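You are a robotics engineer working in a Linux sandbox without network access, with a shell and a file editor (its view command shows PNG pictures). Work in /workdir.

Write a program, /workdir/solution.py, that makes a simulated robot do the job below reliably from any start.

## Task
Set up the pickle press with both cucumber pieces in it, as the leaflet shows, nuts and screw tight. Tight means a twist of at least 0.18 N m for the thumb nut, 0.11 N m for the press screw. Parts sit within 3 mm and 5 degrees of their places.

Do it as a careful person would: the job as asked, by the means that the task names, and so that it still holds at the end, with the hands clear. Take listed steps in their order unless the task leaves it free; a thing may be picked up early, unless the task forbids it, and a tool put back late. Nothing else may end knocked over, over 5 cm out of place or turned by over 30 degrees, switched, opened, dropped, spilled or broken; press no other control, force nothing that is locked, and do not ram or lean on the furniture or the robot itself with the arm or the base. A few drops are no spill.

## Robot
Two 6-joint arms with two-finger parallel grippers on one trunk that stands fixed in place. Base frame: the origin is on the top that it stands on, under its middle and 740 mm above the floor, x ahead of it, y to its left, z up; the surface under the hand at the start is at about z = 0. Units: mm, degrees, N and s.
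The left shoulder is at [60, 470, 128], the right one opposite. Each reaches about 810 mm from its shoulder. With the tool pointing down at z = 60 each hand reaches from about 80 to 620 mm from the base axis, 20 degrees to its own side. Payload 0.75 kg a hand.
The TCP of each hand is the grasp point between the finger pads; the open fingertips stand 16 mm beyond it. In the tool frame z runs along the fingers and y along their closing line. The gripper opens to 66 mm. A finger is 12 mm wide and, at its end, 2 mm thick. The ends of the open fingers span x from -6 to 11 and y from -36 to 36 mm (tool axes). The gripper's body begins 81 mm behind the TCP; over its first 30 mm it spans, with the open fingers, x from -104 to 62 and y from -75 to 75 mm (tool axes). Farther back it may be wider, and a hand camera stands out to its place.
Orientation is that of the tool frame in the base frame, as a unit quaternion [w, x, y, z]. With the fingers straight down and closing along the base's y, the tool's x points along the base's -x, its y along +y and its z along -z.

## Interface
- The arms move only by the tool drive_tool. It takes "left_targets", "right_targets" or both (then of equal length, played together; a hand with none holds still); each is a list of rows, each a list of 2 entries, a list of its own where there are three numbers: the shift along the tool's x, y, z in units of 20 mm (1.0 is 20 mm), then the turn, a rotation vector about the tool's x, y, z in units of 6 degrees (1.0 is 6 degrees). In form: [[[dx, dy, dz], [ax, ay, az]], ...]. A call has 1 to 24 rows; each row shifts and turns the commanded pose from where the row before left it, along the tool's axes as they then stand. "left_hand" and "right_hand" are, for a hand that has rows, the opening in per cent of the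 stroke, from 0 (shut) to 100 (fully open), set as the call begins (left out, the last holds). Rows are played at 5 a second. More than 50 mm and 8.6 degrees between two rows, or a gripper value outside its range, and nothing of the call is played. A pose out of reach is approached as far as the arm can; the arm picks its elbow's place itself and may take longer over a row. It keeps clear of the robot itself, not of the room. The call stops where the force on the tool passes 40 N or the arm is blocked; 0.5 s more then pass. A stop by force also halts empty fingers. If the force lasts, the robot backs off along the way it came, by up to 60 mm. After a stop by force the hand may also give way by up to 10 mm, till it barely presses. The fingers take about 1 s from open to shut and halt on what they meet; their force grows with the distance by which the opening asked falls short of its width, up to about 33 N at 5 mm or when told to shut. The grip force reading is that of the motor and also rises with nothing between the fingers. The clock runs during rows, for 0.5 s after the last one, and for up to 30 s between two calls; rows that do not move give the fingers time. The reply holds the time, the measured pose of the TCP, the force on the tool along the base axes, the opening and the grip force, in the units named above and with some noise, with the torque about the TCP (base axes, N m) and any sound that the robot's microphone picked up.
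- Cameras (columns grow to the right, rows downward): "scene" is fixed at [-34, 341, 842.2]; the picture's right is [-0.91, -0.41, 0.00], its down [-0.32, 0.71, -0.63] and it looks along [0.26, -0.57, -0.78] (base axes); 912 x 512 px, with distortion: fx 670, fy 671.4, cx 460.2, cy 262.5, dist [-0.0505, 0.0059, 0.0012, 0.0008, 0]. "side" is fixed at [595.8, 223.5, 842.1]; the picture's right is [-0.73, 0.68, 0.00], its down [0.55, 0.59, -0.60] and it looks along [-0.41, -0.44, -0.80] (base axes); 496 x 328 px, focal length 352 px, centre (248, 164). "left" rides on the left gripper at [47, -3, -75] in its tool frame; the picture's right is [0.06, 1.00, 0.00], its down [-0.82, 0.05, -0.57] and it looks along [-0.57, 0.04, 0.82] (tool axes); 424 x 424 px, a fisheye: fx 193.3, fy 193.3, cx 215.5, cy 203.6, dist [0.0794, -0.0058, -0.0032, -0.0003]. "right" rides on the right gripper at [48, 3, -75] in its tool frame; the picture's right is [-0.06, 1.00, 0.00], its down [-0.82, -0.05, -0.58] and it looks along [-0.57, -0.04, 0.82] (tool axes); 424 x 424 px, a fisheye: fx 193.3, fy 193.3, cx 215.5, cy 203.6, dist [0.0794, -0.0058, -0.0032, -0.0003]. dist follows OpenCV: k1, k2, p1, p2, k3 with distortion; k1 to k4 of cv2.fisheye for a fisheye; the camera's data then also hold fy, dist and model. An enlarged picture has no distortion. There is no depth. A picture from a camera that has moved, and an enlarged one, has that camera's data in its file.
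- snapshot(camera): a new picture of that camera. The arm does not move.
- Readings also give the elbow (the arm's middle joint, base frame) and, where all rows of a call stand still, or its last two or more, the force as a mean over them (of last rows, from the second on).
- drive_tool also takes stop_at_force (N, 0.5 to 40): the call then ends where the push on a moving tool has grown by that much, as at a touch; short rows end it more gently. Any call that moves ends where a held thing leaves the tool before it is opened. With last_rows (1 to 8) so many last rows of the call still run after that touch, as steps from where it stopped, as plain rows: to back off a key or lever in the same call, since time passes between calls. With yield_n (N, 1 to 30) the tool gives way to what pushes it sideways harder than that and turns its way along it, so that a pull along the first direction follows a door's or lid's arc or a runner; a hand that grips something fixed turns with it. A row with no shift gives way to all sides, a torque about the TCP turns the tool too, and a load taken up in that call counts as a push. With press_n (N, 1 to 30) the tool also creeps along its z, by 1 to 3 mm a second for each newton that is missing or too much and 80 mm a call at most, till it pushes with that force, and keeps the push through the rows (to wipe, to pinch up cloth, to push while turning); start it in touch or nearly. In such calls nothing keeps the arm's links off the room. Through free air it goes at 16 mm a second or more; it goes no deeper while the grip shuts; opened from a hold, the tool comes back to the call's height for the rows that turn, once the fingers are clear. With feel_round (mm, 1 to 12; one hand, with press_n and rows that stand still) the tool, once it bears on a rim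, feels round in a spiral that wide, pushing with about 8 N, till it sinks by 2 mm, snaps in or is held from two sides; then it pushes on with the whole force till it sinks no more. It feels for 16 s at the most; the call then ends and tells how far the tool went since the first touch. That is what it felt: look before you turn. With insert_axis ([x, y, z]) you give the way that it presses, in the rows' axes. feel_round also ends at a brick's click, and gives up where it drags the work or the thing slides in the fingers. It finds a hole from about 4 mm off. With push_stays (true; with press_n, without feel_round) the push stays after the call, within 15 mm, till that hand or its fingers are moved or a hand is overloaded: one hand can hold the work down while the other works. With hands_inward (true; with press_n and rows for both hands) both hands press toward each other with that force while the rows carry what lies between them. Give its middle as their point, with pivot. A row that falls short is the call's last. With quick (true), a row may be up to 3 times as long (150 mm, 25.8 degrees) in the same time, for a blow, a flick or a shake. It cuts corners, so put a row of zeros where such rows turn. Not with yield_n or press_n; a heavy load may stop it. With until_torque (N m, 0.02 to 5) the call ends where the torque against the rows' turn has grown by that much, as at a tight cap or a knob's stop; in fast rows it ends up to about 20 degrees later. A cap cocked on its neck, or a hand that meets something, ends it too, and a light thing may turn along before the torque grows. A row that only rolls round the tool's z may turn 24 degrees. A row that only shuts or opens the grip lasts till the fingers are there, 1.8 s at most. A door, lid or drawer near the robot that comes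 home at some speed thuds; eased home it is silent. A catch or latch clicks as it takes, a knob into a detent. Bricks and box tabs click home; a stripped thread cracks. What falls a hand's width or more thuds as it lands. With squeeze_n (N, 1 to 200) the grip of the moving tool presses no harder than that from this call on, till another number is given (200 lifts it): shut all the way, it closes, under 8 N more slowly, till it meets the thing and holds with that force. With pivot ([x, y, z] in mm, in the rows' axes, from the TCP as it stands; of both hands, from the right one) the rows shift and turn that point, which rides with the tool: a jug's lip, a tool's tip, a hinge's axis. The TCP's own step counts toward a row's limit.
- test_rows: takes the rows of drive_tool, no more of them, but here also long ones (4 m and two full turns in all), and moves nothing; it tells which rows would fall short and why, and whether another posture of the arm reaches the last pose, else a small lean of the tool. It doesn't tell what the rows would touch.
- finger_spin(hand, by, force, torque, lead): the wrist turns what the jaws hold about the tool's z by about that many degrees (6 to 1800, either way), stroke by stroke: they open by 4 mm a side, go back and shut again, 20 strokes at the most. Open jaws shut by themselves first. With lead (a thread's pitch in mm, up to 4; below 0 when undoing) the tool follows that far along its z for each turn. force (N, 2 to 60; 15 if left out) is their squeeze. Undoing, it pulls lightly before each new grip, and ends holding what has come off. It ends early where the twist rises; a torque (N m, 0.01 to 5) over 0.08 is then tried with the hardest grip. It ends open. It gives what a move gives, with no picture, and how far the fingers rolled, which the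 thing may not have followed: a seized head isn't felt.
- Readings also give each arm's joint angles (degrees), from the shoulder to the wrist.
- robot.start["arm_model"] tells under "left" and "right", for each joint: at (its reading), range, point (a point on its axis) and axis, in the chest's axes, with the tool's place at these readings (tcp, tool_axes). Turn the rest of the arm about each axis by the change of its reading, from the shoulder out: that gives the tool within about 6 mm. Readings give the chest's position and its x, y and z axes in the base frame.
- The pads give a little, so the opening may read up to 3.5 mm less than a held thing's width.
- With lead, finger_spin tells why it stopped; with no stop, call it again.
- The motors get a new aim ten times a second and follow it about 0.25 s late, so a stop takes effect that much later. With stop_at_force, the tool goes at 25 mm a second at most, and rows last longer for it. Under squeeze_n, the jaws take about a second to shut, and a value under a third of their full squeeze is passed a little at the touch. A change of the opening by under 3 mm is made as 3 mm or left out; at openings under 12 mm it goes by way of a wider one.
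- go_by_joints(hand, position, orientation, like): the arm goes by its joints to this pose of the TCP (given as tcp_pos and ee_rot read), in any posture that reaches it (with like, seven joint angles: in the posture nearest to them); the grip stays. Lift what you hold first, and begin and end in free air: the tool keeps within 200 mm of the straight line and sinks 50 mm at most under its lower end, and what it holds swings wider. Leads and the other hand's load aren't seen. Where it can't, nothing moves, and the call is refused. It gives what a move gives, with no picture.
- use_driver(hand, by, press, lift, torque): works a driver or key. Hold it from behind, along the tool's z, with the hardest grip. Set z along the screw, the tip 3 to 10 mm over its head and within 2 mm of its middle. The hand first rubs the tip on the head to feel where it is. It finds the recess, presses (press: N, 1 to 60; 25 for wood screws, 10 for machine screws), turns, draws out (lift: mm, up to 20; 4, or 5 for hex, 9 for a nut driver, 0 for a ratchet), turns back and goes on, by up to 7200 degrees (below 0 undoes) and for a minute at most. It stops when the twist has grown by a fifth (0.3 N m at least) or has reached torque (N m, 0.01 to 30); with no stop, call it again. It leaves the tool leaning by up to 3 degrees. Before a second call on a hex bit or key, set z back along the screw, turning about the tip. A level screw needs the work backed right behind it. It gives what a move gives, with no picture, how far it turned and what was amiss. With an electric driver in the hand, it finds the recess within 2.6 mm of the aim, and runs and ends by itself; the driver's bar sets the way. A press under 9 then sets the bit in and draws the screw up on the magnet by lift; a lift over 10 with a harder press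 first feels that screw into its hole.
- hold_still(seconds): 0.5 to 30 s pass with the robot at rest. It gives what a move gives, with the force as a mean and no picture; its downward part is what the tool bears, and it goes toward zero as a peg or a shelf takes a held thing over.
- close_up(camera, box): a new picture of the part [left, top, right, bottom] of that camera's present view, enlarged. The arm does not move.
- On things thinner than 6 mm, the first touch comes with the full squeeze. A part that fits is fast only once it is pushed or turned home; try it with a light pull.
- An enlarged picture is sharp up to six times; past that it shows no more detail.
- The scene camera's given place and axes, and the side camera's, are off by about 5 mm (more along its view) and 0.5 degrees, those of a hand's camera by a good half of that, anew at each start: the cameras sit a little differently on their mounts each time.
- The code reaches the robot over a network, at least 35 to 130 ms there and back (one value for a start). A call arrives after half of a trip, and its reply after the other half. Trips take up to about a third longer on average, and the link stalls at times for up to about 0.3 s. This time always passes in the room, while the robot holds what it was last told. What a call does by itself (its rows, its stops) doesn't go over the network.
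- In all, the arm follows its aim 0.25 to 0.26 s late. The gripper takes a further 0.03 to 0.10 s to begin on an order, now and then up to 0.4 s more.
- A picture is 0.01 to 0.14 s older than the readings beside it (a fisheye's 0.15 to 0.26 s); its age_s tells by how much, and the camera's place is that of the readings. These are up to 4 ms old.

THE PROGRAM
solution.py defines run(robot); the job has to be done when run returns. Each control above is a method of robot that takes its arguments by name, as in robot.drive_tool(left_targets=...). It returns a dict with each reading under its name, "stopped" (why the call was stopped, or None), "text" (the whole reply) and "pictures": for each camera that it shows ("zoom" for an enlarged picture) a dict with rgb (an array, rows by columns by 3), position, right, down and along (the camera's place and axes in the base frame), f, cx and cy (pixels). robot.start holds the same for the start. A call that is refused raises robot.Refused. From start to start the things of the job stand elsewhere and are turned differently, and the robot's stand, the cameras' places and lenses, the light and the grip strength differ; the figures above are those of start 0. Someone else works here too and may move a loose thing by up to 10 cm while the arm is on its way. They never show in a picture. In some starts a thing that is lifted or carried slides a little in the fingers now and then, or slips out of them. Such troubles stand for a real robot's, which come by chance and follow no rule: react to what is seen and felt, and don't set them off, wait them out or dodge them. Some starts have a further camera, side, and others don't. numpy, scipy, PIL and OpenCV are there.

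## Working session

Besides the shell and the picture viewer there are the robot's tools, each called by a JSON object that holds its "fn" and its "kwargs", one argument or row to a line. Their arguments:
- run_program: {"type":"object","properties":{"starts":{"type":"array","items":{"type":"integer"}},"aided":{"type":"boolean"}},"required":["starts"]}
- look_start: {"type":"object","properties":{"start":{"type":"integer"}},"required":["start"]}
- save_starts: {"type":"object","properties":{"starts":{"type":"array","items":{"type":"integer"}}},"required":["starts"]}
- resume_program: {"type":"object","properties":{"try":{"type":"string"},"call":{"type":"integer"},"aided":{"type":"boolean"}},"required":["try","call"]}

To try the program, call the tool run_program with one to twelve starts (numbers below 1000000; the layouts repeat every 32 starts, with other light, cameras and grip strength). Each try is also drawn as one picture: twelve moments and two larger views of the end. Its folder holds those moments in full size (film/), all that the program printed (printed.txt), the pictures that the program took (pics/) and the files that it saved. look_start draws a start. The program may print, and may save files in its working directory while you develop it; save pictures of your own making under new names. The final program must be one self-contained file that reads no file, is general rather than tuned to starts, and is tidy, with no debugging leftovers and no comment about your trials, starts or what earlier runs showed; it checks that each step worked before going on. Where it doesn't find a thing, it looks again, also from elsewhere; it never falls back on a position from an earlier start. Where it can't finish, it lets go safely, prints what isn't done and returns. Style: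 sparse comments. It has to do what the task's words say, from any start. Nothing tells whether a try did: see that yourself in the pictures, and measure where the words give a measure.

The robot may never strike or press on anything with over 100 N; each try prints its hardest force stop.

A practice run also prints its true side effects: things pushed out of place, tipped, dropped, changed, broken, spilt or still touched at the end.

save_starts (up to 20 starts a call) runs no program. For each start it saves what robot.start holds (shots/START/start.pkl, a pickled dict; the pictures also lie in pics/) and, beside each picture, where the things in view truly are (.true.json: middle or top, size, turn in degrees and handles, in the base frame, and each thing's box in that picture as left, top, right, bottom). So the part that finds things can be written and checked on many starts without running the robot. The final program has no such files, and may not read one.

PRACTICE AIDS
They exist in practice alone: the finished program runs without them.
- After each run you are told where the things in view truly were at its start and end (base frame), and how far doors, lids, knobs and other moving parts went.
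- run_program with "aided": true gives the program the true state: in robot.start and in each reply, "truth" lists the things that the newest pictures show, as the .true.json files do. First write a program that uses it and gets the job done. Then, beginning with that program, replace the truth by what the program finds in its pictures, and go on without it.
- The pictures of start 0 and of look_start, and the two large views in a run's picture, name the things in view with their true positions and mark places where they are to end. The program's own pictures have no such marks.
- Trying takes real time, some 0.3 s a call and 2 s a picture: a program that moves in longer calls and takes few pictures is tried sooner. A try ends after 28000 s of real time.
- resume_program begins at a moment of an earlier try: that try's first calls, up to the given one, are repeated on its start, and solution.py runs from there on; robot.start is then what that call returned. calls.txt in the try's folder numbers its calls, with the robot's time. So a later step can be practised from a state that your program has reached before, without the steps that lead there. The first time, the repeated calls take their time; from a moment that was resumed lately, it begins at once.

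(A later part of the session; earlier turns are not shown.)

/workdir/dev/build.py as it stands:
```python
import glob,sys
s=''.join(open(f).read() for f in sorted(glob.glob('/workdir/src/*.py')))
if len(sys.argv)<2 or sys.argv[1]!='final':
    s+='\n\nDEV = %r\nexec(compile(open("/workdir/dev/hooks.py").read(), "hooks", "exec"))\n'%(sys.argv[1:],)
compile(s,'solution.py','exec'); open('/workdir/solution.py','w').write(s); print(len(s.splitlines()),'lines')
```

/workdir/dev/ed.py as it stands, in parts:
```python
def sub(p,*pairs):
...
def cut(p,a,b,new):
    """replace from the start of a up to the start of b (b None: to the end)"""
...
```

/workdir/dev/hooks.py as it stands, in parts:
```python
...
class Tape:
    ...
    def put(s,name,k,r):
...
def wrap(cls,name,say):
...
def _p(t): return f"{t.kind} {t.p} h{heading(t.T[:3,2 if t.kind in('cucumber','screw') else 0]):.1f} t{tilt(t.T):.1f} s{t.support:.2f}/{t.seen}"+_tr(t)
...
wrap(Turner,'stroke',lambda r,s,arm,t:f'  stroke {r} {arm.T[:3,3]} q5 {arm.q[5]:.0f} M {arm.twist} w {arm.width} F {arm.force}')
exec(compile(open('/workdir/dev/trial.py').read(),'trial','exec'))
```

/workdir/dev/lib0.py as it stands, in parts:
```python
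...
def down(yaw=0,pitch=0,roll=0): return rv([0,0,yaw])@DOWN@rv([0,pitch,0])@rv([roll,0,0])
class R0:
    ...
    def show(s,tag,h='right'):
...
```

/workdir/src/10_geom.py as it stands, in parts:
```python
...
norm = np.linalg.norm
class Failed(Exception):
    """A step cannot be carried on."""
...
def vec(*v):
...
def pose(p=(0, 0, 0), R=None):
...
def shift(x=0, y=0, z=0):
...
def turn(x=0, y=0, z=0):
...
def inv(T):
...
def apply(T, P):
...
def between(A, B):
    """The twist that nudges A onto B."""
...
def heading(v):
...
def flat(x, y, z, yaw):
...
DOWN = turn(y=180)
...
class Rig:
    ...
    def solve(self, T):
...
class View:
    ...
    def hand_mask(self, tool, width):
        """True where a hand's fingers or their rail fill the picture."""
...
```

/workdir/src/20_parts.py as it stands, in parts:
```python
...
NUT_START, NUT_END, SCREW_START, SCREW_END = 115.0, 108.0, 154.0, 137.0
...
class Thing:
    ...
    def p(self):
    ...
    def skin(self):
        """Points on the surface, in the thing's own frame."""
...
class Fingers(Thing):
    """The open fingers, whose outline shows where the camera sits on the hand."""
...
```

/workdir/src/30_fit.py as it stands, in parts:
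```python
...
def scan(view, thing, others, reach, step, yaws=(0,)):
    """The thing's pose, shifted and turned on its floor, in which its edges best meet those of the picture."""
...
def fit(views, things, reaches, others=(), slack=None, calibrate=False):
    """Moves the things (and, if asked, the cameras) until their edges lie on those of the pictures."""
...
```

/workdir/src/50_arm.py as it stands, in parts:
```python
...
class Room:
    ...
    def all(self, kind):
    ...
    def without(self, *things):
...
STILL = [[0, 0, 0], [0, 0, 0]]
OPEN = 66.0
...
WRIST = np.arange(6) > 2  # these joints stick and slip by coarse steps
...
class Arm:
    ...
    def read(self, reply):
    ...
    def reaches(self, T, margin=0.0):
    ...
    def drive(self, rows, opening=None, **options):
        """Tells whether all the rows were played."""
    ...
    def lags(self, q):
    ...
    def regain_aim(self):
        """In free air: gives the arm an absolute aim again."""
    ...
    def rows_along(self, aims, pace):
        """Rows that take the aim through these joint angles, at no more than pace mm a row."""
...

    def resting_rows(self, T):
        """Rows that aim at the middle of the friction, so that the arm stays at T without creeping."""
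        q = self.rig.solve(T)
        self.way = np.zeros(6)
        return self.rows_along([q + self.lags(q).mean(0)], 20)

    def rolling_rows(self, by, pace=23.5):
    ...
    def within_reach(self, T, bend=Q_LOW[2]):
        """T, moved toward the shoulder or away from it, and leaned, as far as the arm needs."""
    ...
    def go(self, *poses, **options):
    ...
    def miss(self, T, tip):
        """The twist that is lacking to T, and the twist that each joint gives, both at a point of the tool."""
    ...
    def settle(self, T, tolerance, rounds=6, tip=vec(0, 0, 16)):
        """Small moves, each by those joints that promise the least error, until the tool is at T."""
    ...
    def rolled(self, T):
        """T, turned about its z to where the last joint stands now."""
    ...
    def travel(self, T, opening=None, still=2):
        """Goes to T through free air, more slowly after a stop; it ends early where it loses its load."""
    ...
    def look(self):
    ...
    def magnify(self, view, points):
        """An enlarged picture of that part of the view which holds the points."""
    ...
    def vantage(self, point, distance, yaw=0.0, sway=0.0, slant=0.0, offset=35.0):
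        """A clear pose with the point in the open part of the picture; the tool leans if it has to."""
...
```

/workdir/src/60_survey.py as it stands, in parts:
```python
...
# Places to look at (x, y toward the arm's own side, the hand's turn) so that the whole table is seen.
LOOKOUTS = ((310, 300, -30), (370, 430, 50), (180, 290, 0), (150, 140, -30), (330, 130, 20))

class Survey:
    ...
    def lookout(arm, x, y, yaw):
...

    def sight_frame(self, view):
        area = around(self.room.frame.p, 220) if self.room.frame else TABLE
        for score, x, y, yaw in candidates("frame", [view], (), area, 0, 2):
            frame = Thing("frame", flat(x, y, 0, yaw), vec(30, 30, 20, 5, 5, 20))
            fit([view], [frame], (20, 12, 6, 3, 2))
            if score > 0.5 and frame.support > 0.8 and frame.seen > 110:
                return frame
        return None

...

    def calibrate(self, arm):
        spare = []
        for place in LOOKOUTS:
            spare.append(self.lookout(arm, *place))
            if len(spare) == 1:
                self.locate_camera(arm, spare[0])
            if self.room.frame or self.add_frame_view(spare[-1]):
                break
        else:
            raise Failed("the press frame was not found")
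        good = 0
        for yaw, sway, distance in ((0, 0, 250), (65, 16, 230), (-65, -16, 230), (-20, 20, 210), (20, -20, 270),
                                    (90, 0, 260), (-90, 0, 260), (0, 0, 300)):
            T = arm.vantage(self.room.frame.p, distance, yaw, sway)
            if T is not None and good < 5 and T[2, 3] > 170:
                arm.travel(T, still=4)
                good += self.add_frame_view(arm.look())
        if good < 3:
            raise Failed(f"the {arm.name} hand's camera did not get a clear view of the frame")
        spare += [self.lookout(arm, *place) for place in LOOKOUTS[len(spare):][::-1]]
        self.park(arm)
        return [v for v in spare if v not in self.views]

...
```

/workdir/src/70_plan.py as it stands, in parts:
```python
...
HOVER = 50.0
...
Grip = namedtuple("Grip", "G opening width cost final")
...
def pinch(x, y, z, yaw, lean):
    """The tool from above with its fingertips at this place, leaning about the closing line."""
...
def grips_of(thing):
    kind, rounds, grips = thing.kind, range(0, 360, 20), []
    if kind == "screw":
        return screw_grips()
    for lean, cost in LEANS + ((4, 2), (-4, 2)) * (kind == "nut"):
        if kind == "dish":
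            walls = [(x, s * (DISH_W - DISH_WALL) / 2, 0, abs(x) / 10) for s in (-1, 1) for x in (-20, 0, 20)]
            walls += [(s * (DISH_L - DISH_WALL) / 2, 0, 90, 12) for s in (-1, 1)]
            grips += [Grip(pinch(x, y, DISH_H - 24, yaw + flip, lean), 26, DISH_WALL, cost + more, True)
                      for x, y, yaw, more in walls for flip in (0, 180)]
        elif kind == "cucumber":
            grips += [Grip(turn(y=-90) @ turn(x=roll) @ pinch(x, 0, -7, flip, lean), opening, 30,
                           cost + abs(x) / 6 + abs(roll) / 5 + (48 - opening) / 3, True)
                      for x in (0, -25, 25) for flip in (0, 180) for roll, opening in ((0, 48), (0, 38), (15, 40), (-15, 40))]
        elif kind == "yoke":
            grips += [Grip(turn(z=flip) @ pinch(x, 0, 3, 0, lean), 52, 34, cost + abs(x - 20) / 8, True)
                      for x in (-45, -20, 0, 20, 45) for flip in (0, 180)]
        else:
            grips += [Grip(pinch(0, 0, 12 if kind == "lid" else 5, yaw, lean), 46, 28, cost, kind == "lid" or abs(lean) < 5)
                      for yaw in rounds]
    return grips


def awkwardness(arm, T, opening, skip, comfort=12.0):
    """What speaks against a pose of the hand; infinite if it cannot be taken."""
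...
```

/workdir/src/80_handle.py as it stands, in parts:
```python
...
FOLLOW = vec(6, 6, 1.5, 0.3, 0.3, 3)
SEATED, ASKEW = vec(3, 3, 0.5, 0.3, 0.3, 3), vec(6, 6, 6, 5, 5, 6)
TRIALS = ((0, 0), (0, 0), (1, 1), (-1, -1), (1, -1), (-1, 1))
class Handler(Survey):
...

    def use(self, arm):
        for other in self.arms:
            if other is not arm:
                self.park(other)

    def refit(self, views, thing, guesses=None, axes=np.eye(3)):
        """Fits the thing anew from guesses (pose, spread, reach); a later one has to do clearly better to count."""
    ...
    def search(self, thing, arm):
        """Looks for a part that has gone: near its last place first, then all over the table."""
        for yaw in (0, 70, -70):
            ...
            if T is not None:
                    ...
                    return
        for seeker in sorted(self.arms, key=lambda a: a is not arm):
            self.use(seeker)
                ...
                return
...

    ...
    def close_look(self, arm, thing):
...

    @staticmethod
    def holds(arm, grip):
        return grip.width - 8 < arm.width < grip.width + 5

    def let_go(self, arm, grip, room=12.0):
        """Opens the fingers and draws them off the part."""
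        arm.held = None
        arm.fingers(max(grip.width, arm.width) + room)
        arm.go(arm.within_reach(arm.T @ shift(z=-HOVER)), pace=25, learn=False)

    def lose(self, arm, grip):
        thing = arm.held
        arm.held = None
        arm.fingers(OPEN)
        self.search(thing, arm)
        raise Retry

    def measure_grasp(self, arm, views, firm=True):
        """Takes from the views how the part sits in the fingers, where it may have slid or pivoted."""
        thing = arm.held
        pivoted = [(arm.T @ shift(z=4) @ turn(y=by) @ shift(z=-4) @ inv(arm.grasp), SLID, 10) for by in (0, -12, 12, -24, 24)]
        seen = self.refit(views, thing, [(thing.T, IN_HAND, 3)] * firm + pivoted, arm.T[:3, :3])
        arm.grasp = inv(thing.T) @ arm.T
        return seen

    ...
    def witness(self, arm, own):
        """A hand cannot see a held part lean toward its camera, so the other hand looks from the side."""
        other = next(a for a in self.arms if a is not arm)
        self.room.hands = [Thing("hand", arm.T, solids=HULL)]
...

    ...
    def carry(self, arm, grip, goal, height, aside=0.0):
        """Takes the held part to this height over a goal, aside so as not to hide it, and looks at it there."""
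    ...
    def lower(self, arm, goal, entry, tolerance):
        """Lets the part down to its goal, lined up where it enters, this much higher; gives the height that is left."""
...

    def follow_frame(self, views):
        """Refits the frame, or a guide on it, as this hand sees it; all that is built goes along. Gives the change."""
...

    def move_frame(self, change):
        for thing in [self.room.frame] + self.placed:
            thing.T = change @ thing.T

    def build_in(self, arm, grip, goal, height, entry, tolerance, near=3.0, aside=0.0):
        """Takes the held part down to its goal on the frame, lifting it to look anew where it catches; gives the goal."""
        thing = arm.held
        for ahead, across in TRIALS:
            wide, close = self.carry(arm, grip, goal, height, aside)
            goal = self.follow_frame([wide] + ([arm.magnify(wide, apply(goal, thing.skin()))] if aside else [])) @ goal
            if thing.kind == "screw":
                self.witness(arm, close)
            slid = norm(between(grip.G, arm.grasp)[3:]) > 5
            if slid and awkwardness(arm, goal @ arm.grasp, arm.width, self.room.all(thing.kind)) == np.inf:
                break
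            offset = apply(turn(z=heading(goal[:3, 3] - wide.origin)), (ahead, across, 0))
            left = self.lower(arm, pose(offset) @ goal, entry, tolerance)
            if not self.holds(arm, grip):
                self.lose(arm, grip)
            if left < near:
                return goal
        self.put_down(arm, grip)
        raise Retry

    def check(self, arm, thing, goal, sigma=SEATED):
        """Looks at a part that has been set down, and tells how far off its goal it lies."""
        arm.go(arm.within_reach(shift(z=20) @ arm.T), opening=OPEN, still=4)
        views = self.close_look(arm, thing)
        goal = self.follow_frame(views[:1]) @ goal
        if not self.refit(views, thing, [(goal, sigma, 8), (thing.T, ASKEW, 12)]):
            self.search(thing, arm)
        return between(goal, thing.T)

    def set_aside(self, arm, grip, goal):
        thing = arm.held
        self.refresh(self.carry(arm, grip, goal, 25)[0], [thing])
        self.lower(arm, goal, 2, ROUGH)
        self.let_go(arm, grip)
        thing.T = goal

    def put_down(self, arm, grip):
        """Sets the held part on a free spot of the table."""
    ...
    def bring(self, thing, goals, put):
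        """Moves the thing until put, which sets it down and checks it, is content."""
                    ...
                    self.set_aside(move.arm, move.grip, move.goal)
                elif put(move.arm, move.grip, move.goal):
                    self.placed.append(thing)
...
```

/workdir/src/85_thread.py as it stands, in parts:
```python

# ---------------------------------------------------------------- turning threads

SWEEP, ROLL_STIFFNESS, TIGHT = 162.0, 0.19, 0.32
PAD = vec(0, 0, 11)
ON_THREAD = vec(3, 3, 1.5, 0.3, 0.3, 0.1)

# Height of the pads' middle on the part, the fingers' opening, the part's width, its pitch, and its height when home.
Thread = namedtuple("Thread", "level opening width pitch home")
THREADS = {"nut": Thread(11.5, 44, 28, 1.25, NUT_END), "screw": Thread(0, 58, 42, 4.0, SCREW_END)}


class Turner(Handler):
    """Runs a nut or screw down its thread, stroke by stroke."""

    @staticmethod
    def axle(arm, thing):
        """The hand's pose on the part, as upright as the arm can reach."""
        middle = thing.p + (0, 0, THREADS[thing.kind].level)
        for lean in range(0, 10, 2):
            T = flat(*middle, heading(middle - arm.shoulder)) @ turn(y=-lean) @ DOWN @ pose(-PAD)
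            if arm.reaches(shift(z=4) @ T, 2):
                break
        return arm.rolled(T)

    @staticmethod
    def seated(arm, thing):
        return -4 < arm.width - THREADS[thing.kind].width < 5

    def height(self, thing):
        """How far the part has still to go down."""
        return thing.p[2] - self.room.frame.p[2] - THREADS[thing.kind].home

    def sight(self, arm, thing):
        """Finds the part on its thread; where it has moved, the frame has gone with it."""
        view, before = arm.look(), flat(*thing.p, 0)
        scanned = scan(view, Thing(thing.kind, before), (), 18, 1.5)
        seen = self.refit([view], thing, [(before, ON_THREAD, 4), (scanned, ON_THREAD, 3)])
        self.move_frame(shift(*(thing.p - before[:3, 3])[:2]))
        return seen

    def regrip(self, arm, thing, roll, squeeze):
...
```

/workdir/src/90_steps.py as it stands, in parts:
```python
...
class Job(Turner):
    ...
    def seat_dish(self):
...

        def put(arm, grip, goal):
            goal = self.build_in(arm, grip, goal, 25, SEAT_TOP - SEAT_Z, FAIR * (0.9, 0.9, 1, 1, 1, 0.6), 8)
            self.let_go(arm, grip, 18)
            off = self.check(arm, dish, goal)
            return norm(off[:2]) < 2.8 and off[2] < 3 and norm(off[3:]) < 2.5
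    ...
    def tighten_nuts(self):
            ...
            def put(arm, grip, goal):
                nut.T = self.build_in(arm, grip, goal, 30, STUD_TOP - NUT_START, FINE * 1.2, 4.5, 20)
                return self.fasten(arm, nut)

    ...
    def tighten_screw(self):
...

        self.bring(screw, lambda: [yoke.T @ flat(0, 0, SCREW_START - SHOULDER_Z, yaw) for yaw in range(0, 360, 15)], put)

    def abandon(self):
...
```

View /tmp/a.png

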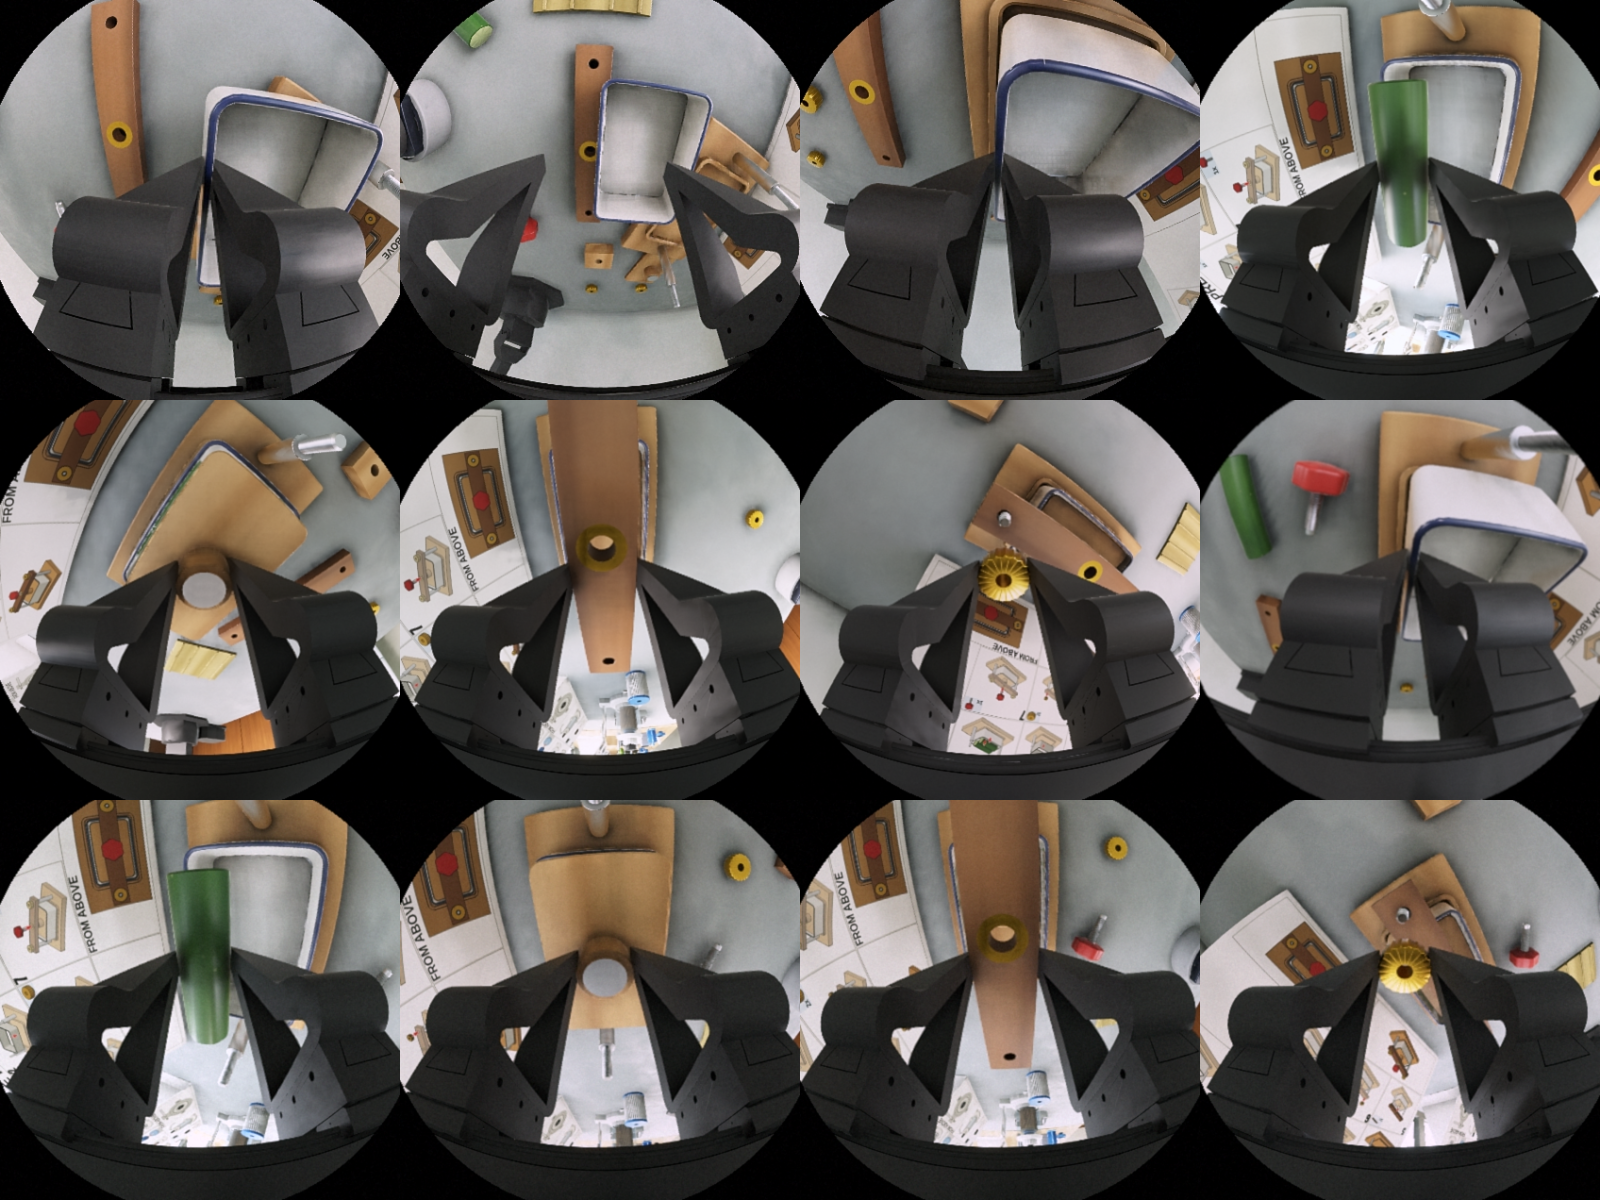

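```bash
cd /workdir && cp -r src /tmp/src_034 && PYTHONPATH=dev python3 - <<'E'
from ed import *
cut('src/60_survey.py','    @staticmethod\n    def park(arm):','    def sight_frame','''    @staticmethod
    def park(arm):
        T = shift(300, 390 * arm.side, 290) @ DOWN
        if norm(between(arm.T, T)[:3]) > 40:
            arm.travel(arm.rolled(T) if arm.held else T, None if arm.held else OPEN)

    @staticmethod
    def locate_camera(arm, views):
        """Takes the camera's place on the hand from where the open fingers show."""
        rig, shifts = arm.rig, []
        for view in views:
            fingers = Fingers(view)
            fit([view], [fingers], (10, 6, 3, 1.5, 1))
            shifts += [(inv(view.tool) @ fingers.T)[:3, 3]] * (fingers.support > 0.75)
        if not shifts:
            raise Failed(f"the {arm.name} hand's camera does not show the fingers")
        rig.x[8:11] -= np.median(shifts, 0)
        rig.mean[8:11], rig.sigma[8:11] = rig.x[8:11], 0.2
        for view in views:
            view.place()
            view.mask = view.hand_mask(view.tool, view.width)

''')
cut('src/60_survey.py','    def calibrate(self, arm):','        good = 0','''    def calibrate(self, arm):
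        spare = [self.lookout(arm, *place) for place in LOOKOUTS]
        self.locate_camera(arm, spare)
        if not (self.room.frame or any(map(self.add_frame_view, spare))):
            raise Failed("the press frame was not found")
''')
sub('src/60_survey.py',("        spare += [self.lookout(arm, *place) for place in LOOKOUTS[len(spare):][::-1]]\n",""),
 ("LOOKOUTS = ((310, 300, -30), (370, 430, 50), (180, 290, 0), (150, 140, -30), (330, 130, 20))","LOOKOUTS = ((370, 430, 50), (310, 300, -30), (180, 290, 0), (150, 140, -30), (330, 130, 20))"))
cut('src/80_handle.py','    def follow_frame(self, views):','    def set_aside','''    def move_frame(self, change):
        for thing in [self.room.frame] + self.placed:
            thing.T = change @ thing.T

    def follow(self, views, mark, guess, support, seen=0):
        """Refits a part of the press; where it fits well, all that is built goes along."""
        before = mark.T
        sure = self.refit(views, mark, [(guess, FOLLOW, 6)]) and mark.support > support and mark.seen > seen
        change, mark.T = mark.T @ inv(before), before
        if sure:
            self.move_frame(change)
        return sure

    def follow_frame(self, views):
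        """Takes the frame, and a guide on it, as this hand sees them; tells whether the frame is where it was."""
        sure = self.follow(views, self.room.frame, self.room.frame.T, 0.68, 20)
        if self.guide:
            self.follow(views, self.guide, self.guide.T, 0.45)
        return sure

    def find_frame(self, arm):
        """Looks for the frame from above, with a free hand."""
        frame, arm = self.room.frame, self.other(arm) if arm.held else arm
        self.use(arm)
        for yaw, sway in ((0, 0), (65, 16), (-65, -16), (-20, 20), (20, -20)):
            T = arm.vantage(frame.p, 280, yaw, sway)
            if T is not None:
                arm.travel(T, OPEN, still=4)
                view = arm.look()
                if self.follow([view], frame, scan(view, frame, self.room.without(frame), 120, 4, range(-48, 49, 4)), 0.68, 90):
                    return
        raise Failed("the press frame was not found again")

    def hover(self, arm, grip, place, height, aside):
        """Holds the part over its place on the frame, and measures both."""
        frame, thing = self.room.frame, arm.held
        for again in (False, True):
            wide, close = self.carry(arm, grip, frame.T @ place, height, aside)
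            if self.follow_frame([wide] + ([arm.magnify(wide, apply(frame.T @ place, thing.skin()))] if aside else [])) or again:
                break
            self.find_frame(arm)
            self.use(arm)
        if thing.kind == "screw":
            self.witness(arm, close)

    def build_in(self, arm, grip, place, height, entry, tolerance, near=3.0, aside=0.0):
        """Takes the held part down to its place on the frame, lifting it to look anew where it catches."""
        thing, planned = arm.held, self.room.frame.T @ place @ grip.G
        for ahead, across in TRIALS:
            self.hover(arm, grip, place, height, aside)
            goal = self.room.frame.T @ place
            changed = (np.abs(between(planned, goal @ arm.grasp)) > (12, 12, 12, 5, 5, 8)).any()
            if changed and awkwardness(arm, goal @ arm.grasp, arm.width, self.room.all(thing.kind)) == np.inf:
                break
            offset = apply(turn(z=heading(-arm.T[:3, 0])), (ahead, across, 0))
            left = self.lower(arm, pose(offset) @ goal, entry, tolerance)
            if not self.holds(arm, grip):
                self.lose(arm, grip)
            if left < near:
                return
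        self.put_down(arm, grip)
        raise Retry

    def check(self, arm, thing, place, sigma=SEATED):
        """Looks at a part that has been set down, and tells how far off its place on the frame it lies."""
        arm.go(arm.within_reach(shift(z=20) @ arm.T), opening=OPEN, still=4)
        views = self.close_look(arm, thing)
        if not self.follow_frame(views[:1]):
            self.find_frame(arm)
        goal = self.room.frame.T @ place
        if not self.refit(views, thing, [(goal, sigma, 8), (thing.T, ASKEW, 12)]):
            self.search(thing, arm)
        return between(goal, thing.T)

''')
sub('src/80_handle.py',('''    def use(self, arm):
        for other in self.arms:
            if other is not arm:
                self.park(other)
''','''    def other(self, arm):
        return self.arms[self.arms[0] is arm]

    def use(self, arm):
        self.park(self.other(arm))
'''),("other = next(a for a in self.arms if a is not arm)","other = self.other(arm)"),
("for seeker in sorted(self.arms, key=lambda a: a is not arm):","for seeker in (arm, self.other(arm)):"),
("elif put(move.arm, move.grip, move.goal):","elif put(move.arm, move.grip, inv(self.room.frame.T) @ move.goal):"))
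sub('src/50_arm.py',('''    def resting_rows(self, T):
        """Rows that aim at the middle of the friction, so that the arm stays at T without creeping."""
        q = self.rig.solve(T)
        self.way = np.zeros(6)
        return self.rows_along([q + self.lags(q).mean(0)], 20)
''','''    def resting_rows(self):
        """Rows that aim at the middle of the friction, so that the arm stays where it is without creeping."""
        self.way = np.zeros(6)
        return self.rows_along([np.where(WRIST, self.aim, self.q + self.lags(self.q).mean(0))], 40)
'''))
sub('src/70_plan.py',('''            grips += [Grip(pinch(0, 0, 12 if kind == "lid" else 5, yaw, lean), 46, 28, cost, kind == "lid" or abs(lean) < 5)
                      for yaw in rounds]''','''            grips += [Grip(pinch(0, 0, 12 if kind == "lid" else 5, yaw, lean) @ shift(-2), 46, 28, cost,
                           kind == "lid" or abs(lean) < 5) for yaw in rounds]'''))
open('src/85_thread.py','w').write('''

# ---------------------------------------------------------------- turning threads

SWEEP, ROLL_STIFFNESS, TIGHT = 162.0, 0.19, 0.32
PAD = vec(1.5, 0, 11)  # off the tool's axis, toward the pads' middle, or they squeeze a round part out
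ON_THREAD = vec(3, 3, 1.5, 0.3, 0.3, 0.1)

# The pads' height when the part is home and its growth with the part's, the fingers' opening,
# the part's width over its flats, its pitch, and its height when home.
Thread = namedtuple("Thread", "level rise opening width pitch home")
THREADS = {"nut": Thread(NUT_END + 10.5, 0.6, 44, 25.9, 1.25, NUT_END), "screw": Thread(SCREW_END, 0.9, 58, 39.4, 4.0, SCREW_END)}


class Turner(Handler):
    """Runs a nut or screw down its thread, stroke by stroke."""

    def height(self, thing):
        """How far the part has still to go down."""
        return thing.p[2] - self.room.frame.p[2] - THREADS[thing.kind].home

    def axle(self, arm, thing, roll):
        """The hand's pose on the part, as upright as the arm can reach."""
        thread = THREADS[thing.kind]
        middle = vec(*thing.p[:2], self.room.frame.p[2] + thread.level + thread.rise * self.height(thing))
        for lean in range(0, 16, 2):
            T = flat(*middle, heading(middle - arm.shoulder)) @ turn(y=-lean) @ DOWN @ shift(z=-PAD[2])
            if arm.reaches(shift(z=4) @ T, 2):
                break
        return T @ turn(z=roll - arm.rig.solve(T)[5]) @ shift(-PAD[0])

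    @staticmethod
    def seated(arm, thing):
        return -0.9 < arm.width - THREADS[thing.kind].width < 6

    def sight(self, arm, thing):
        """Finds the part on its thread; where it has moved, the frame has gone with it."""
        view, before = arm.look(), flat(*thing.p, 0)
        scanned = scan(view, Thing(thing.kind, before), (), 18, 1.5)
        seen = self.refit([view], thing, [(before, ON_THREAD, 4), (scanned, ON_THREAD, 3)])
        self.move_frame(shift(*(thing.p - before[:3, 3])[:2]))
        return seen

    def regrip(self, arm, thing, roll, squeeze):
        """Opens, rolls the hand back, looks where the part is and takes it again."""
        opening, loose = THREADS[thing.kind].opening, vec(4, 4, 3.5, 4, 4, 9)
        if not arm.aim_known or (np.abs(arm.miss(self.axle(arm, thing, arm.q[5]), PAD)[0]) > loose).any():
            arm.fingers(opening)
            arm.regain_aim()
            arm.settle(self.axle(arm, thing, arm.q[5]), loose, 3, PAD)
        arm.drive(arm.resting_rows() + [STILL] + arm.rolling_rows(roll - arm.aim[5]) + [STILL], opening)
        if not self.sight(arm, thing):
            return False
        arm.settle(self.axle(arm, thing, arm.q[5]), vec(1.5, 1.5, 2.5, 2, 2, 9), 4, PAD)
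        arm.drive(arm.resting_rows() + [STILL], 0, squeeze_n=squeeze)
        return self.seated(arm, thing)

    def stroke(self, arm, thing):
        """One sweep of the wrist, slower near the end of the thread; tells whether it met resistance."""
        begin, pitch = arm.q[5], THREADS[thing.kind].pitch
        free = arm.drive(arm.rolling_rows(SWEEP - arm.aim[5], 14 if self.height(thing) < pitch + 1 else 23.5), until_torque=0.12)
        thing.T = shift(z=pitch * (begin - arm.q[5]) / 360) @ thing.T
        return not free and self.seated(arm, thing)

    def tighten(self, arm, thing):
        """Turns on by small steps until the wrist feels the twist; tells whether it did."""
        felt, slack = 0.0, arm.aim[5] - arm.q[5]
        while arm.aim[5] < 60 and arm.drive(arm.rolling_rows((1.5 * TIGHT - felt) / ROLL_STIFFNESS)) and self.seated(arm, thing):
            felt = max(0, arm.twist + ROLL_STIFFNESS * (arm.aim[5] - arm.q[5] - slack)) / 2
            if felt > TIGHT:
                return True
        return False

    def straddle(self, arm, thing):
        """Brings the open fingers down beside a part that sits on its thread."""
        self.use(arm)
        arm.travel(arm.within_reach(self.axle(arm, thing, -SWEEP) @ shift(z=-HOVER)), OPEN, still=4)
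        return self.sight(arm, thing) and arm.go(self.axle(arm, thing, -SWEEP), pace=15)

    def screw_down(self, arm, thing):
        """Turns the part until it is tight; tells whether it came to that."""
        for count in range(12 * self.straddle(arm, thing)):
            if not any(self.regrip(arm, thing, -SWEEP, 12) for _ in range(2)):
                break
            if self.stroke(arm, thing) or count > 8:
                if any(self.regrip(arm, thing, 0, 200) for _ in range(2)) and self.tighten(arm, thing):
                    return True
        return False

    def fasten(self, arm, grip, thing, place):
        """Lets go of a part at the start of its thread and runs it home; tells whether it stayed on the thread."""
        tight, room = False, 18
        for _ in range(6):
            self.let_go(arm, grip, room)
            place = shift(z=thing.p[2] - (self.room.frame.T @ place)[2, 3]) @ place
            if norm(self.check(arm, thing, place, ON_THREAD)[:2]) > 6 or self.height(thing) < -6:
                return False
            if tight and self.height(thing) < 4:
                return True
            arm = min(self.arms, key=lambda a: norm(a.shoulder - thing.p))
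            tight = self.screw_down(arm, thing)
        raise Failed(f"the {thing.kind} does not get tight")
'''.replace("        tight, room = False, 18\n","        tight = False\n").replace("self.let_go(arm, grip, room)","self.let_go(arm, grip, 18)"))
import re
s=open('src/90_steps.py').read()
s=s.replace("def put(arm, grip, goal):","def put(arm, grip, place):").replace("goal = self.build_in(arm, grip, goal,","self.build_in(arm, grip, place,").replace("nut.T = self.build_in(arm, grip, goal,","self.build_in(arm, grip, place,")
s=re.sub(r"self.check\(arm, (\w+), goal",r"self.check(arm, \1, place",s)
s=s.replace("return self.fasten(arm, nut)","return self.fasten(arm, grip, nut, place)")
a=s.index('            self.let_go(arm, grip, 18)\n            if norm(self.check(arm, screw'); b=s.index('\n        self.bring(screw')
s=s[:a]+"            return self.fasten(arm, grip, screw, place)\n"+s[b:]
open('src/90_steps.py','w').write(s)
sub('dev/hooks.py',("exec(compile(open('/workdir/dev/trial.py')","wrap(Handler,'find_frame',lambda r,s,arm:f'  FIND_FRAME #{s.robot.n} {_p(s.room.frame)}')\nexec(compile(open('/workdir/dev/trial.py')"))
E
cat dev/ed.py; sed -n 1,75p src/90_steps.py | grep -n "place"; sed -n '/def calibrate/,/def survey/p' src/60_survey.py
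```

```text
def sub(p,*pairs):
    p='/workdir/'+p; s=open(p).read()
    for a,b in pairs:
        assert s.count(a)==1,(p,a,s.count(a))
        s=s.replace(a,b)
    open(p,'w').write(s)
def cut(p,a,b,new):
    """replace from the start of a up to the start of b (b None: to the end)"""
    p='/workdir/'+p; s=open(p).read(); assert s.count(a)==1,(p,a,s.count(a)); i=s.index(a); j=s.index(b,i) if b else len(s)
    open(p,'w').write(s[:i]+new+s[j:])
12:        def put(arm, grip, place):
13:            self.build_in(arm, grip, place, 25, SEAT_TOP - SEAT_Z, FAIR * (0.9, 0.9, 1, 1, 1, 0.6), 8)
15:            off = self.check(arm, dish, place)
24:                first = [apply(inv(dish.T), t.p)[1] for t in self.placed if t.kind == "cucumber"]
29:            def put(arm, grip, place):
30:                self.build_in(arm, grip, place, 62, 46, FAIR * 1.6, 14)
32:                self.check(arm, cucumber, place, vec(8, 8, 3, 4, 4, 8))
41:        def put(arm, grip, place):
42:            self.build_in(arm, grip, place, 35, 17, FAIR, 6)
44:            off = self.check(arm, lid, place)
52:        def put(arm, grip, place):
53:            self.build_in(arm, grip, place, 55, STUD_TOP - SHOULDER_Z, FINE * (1.2, 1.2, 1, 0.7, 0.7, 0.17), 12)
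55:            off = self.check(arm, yoke, place)
64:                first = [apply(inv(frame.T), t.p)[0] for t in self.placed if t.kind == "nut"]
68:            def put(arm, grip, place):
69:                self.build_in(arm, grip, place, 30, STUD_TOP - NUT_START, FINE * 1.2, 4.5, 20)
70:                return self.fasten(arm, grip, nut, place)
    def calibrate(self, arm):
        spare = [self.lookout(arm, *place) for place in LOOKOUTS]
        self.locate_camera(arm, spare)
        if not (self.room.frame or any(map(self.add_frame_view, spare))):
            raise Failed("the press frame was not found")
        good = 0
        for yaw, sway, distance in ((0, 0, 250), (65, 16, 230), (-65, -16, 230), (-20, 20, 210), (20, -20, 270),
                                    (90, 0, 260), (-90, 0, 260), (0, 0, 300)):
            T = arm.vantage(self.room.frame.p, distance, yaw, sway)
            if T is not None and good < 5 and T[2, 3] > 170:
                arm.travel(T, still=4)
                good += self.add_frame_view(arm.look())
        if good < 3:
            raise Failed(f"the {arm.name} hand's camera did not get a clear view of the frame")
        self.park(arm)
        return [v for v in spare if v not in self.views]

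    def survey(self):
```

```bash
cd /workdir && python3 dev/build.py && (python3 -m pyflakes solution.py 2>&1 | head)
```

```text
1773 lines
python3.13: No module named pyflakes
```

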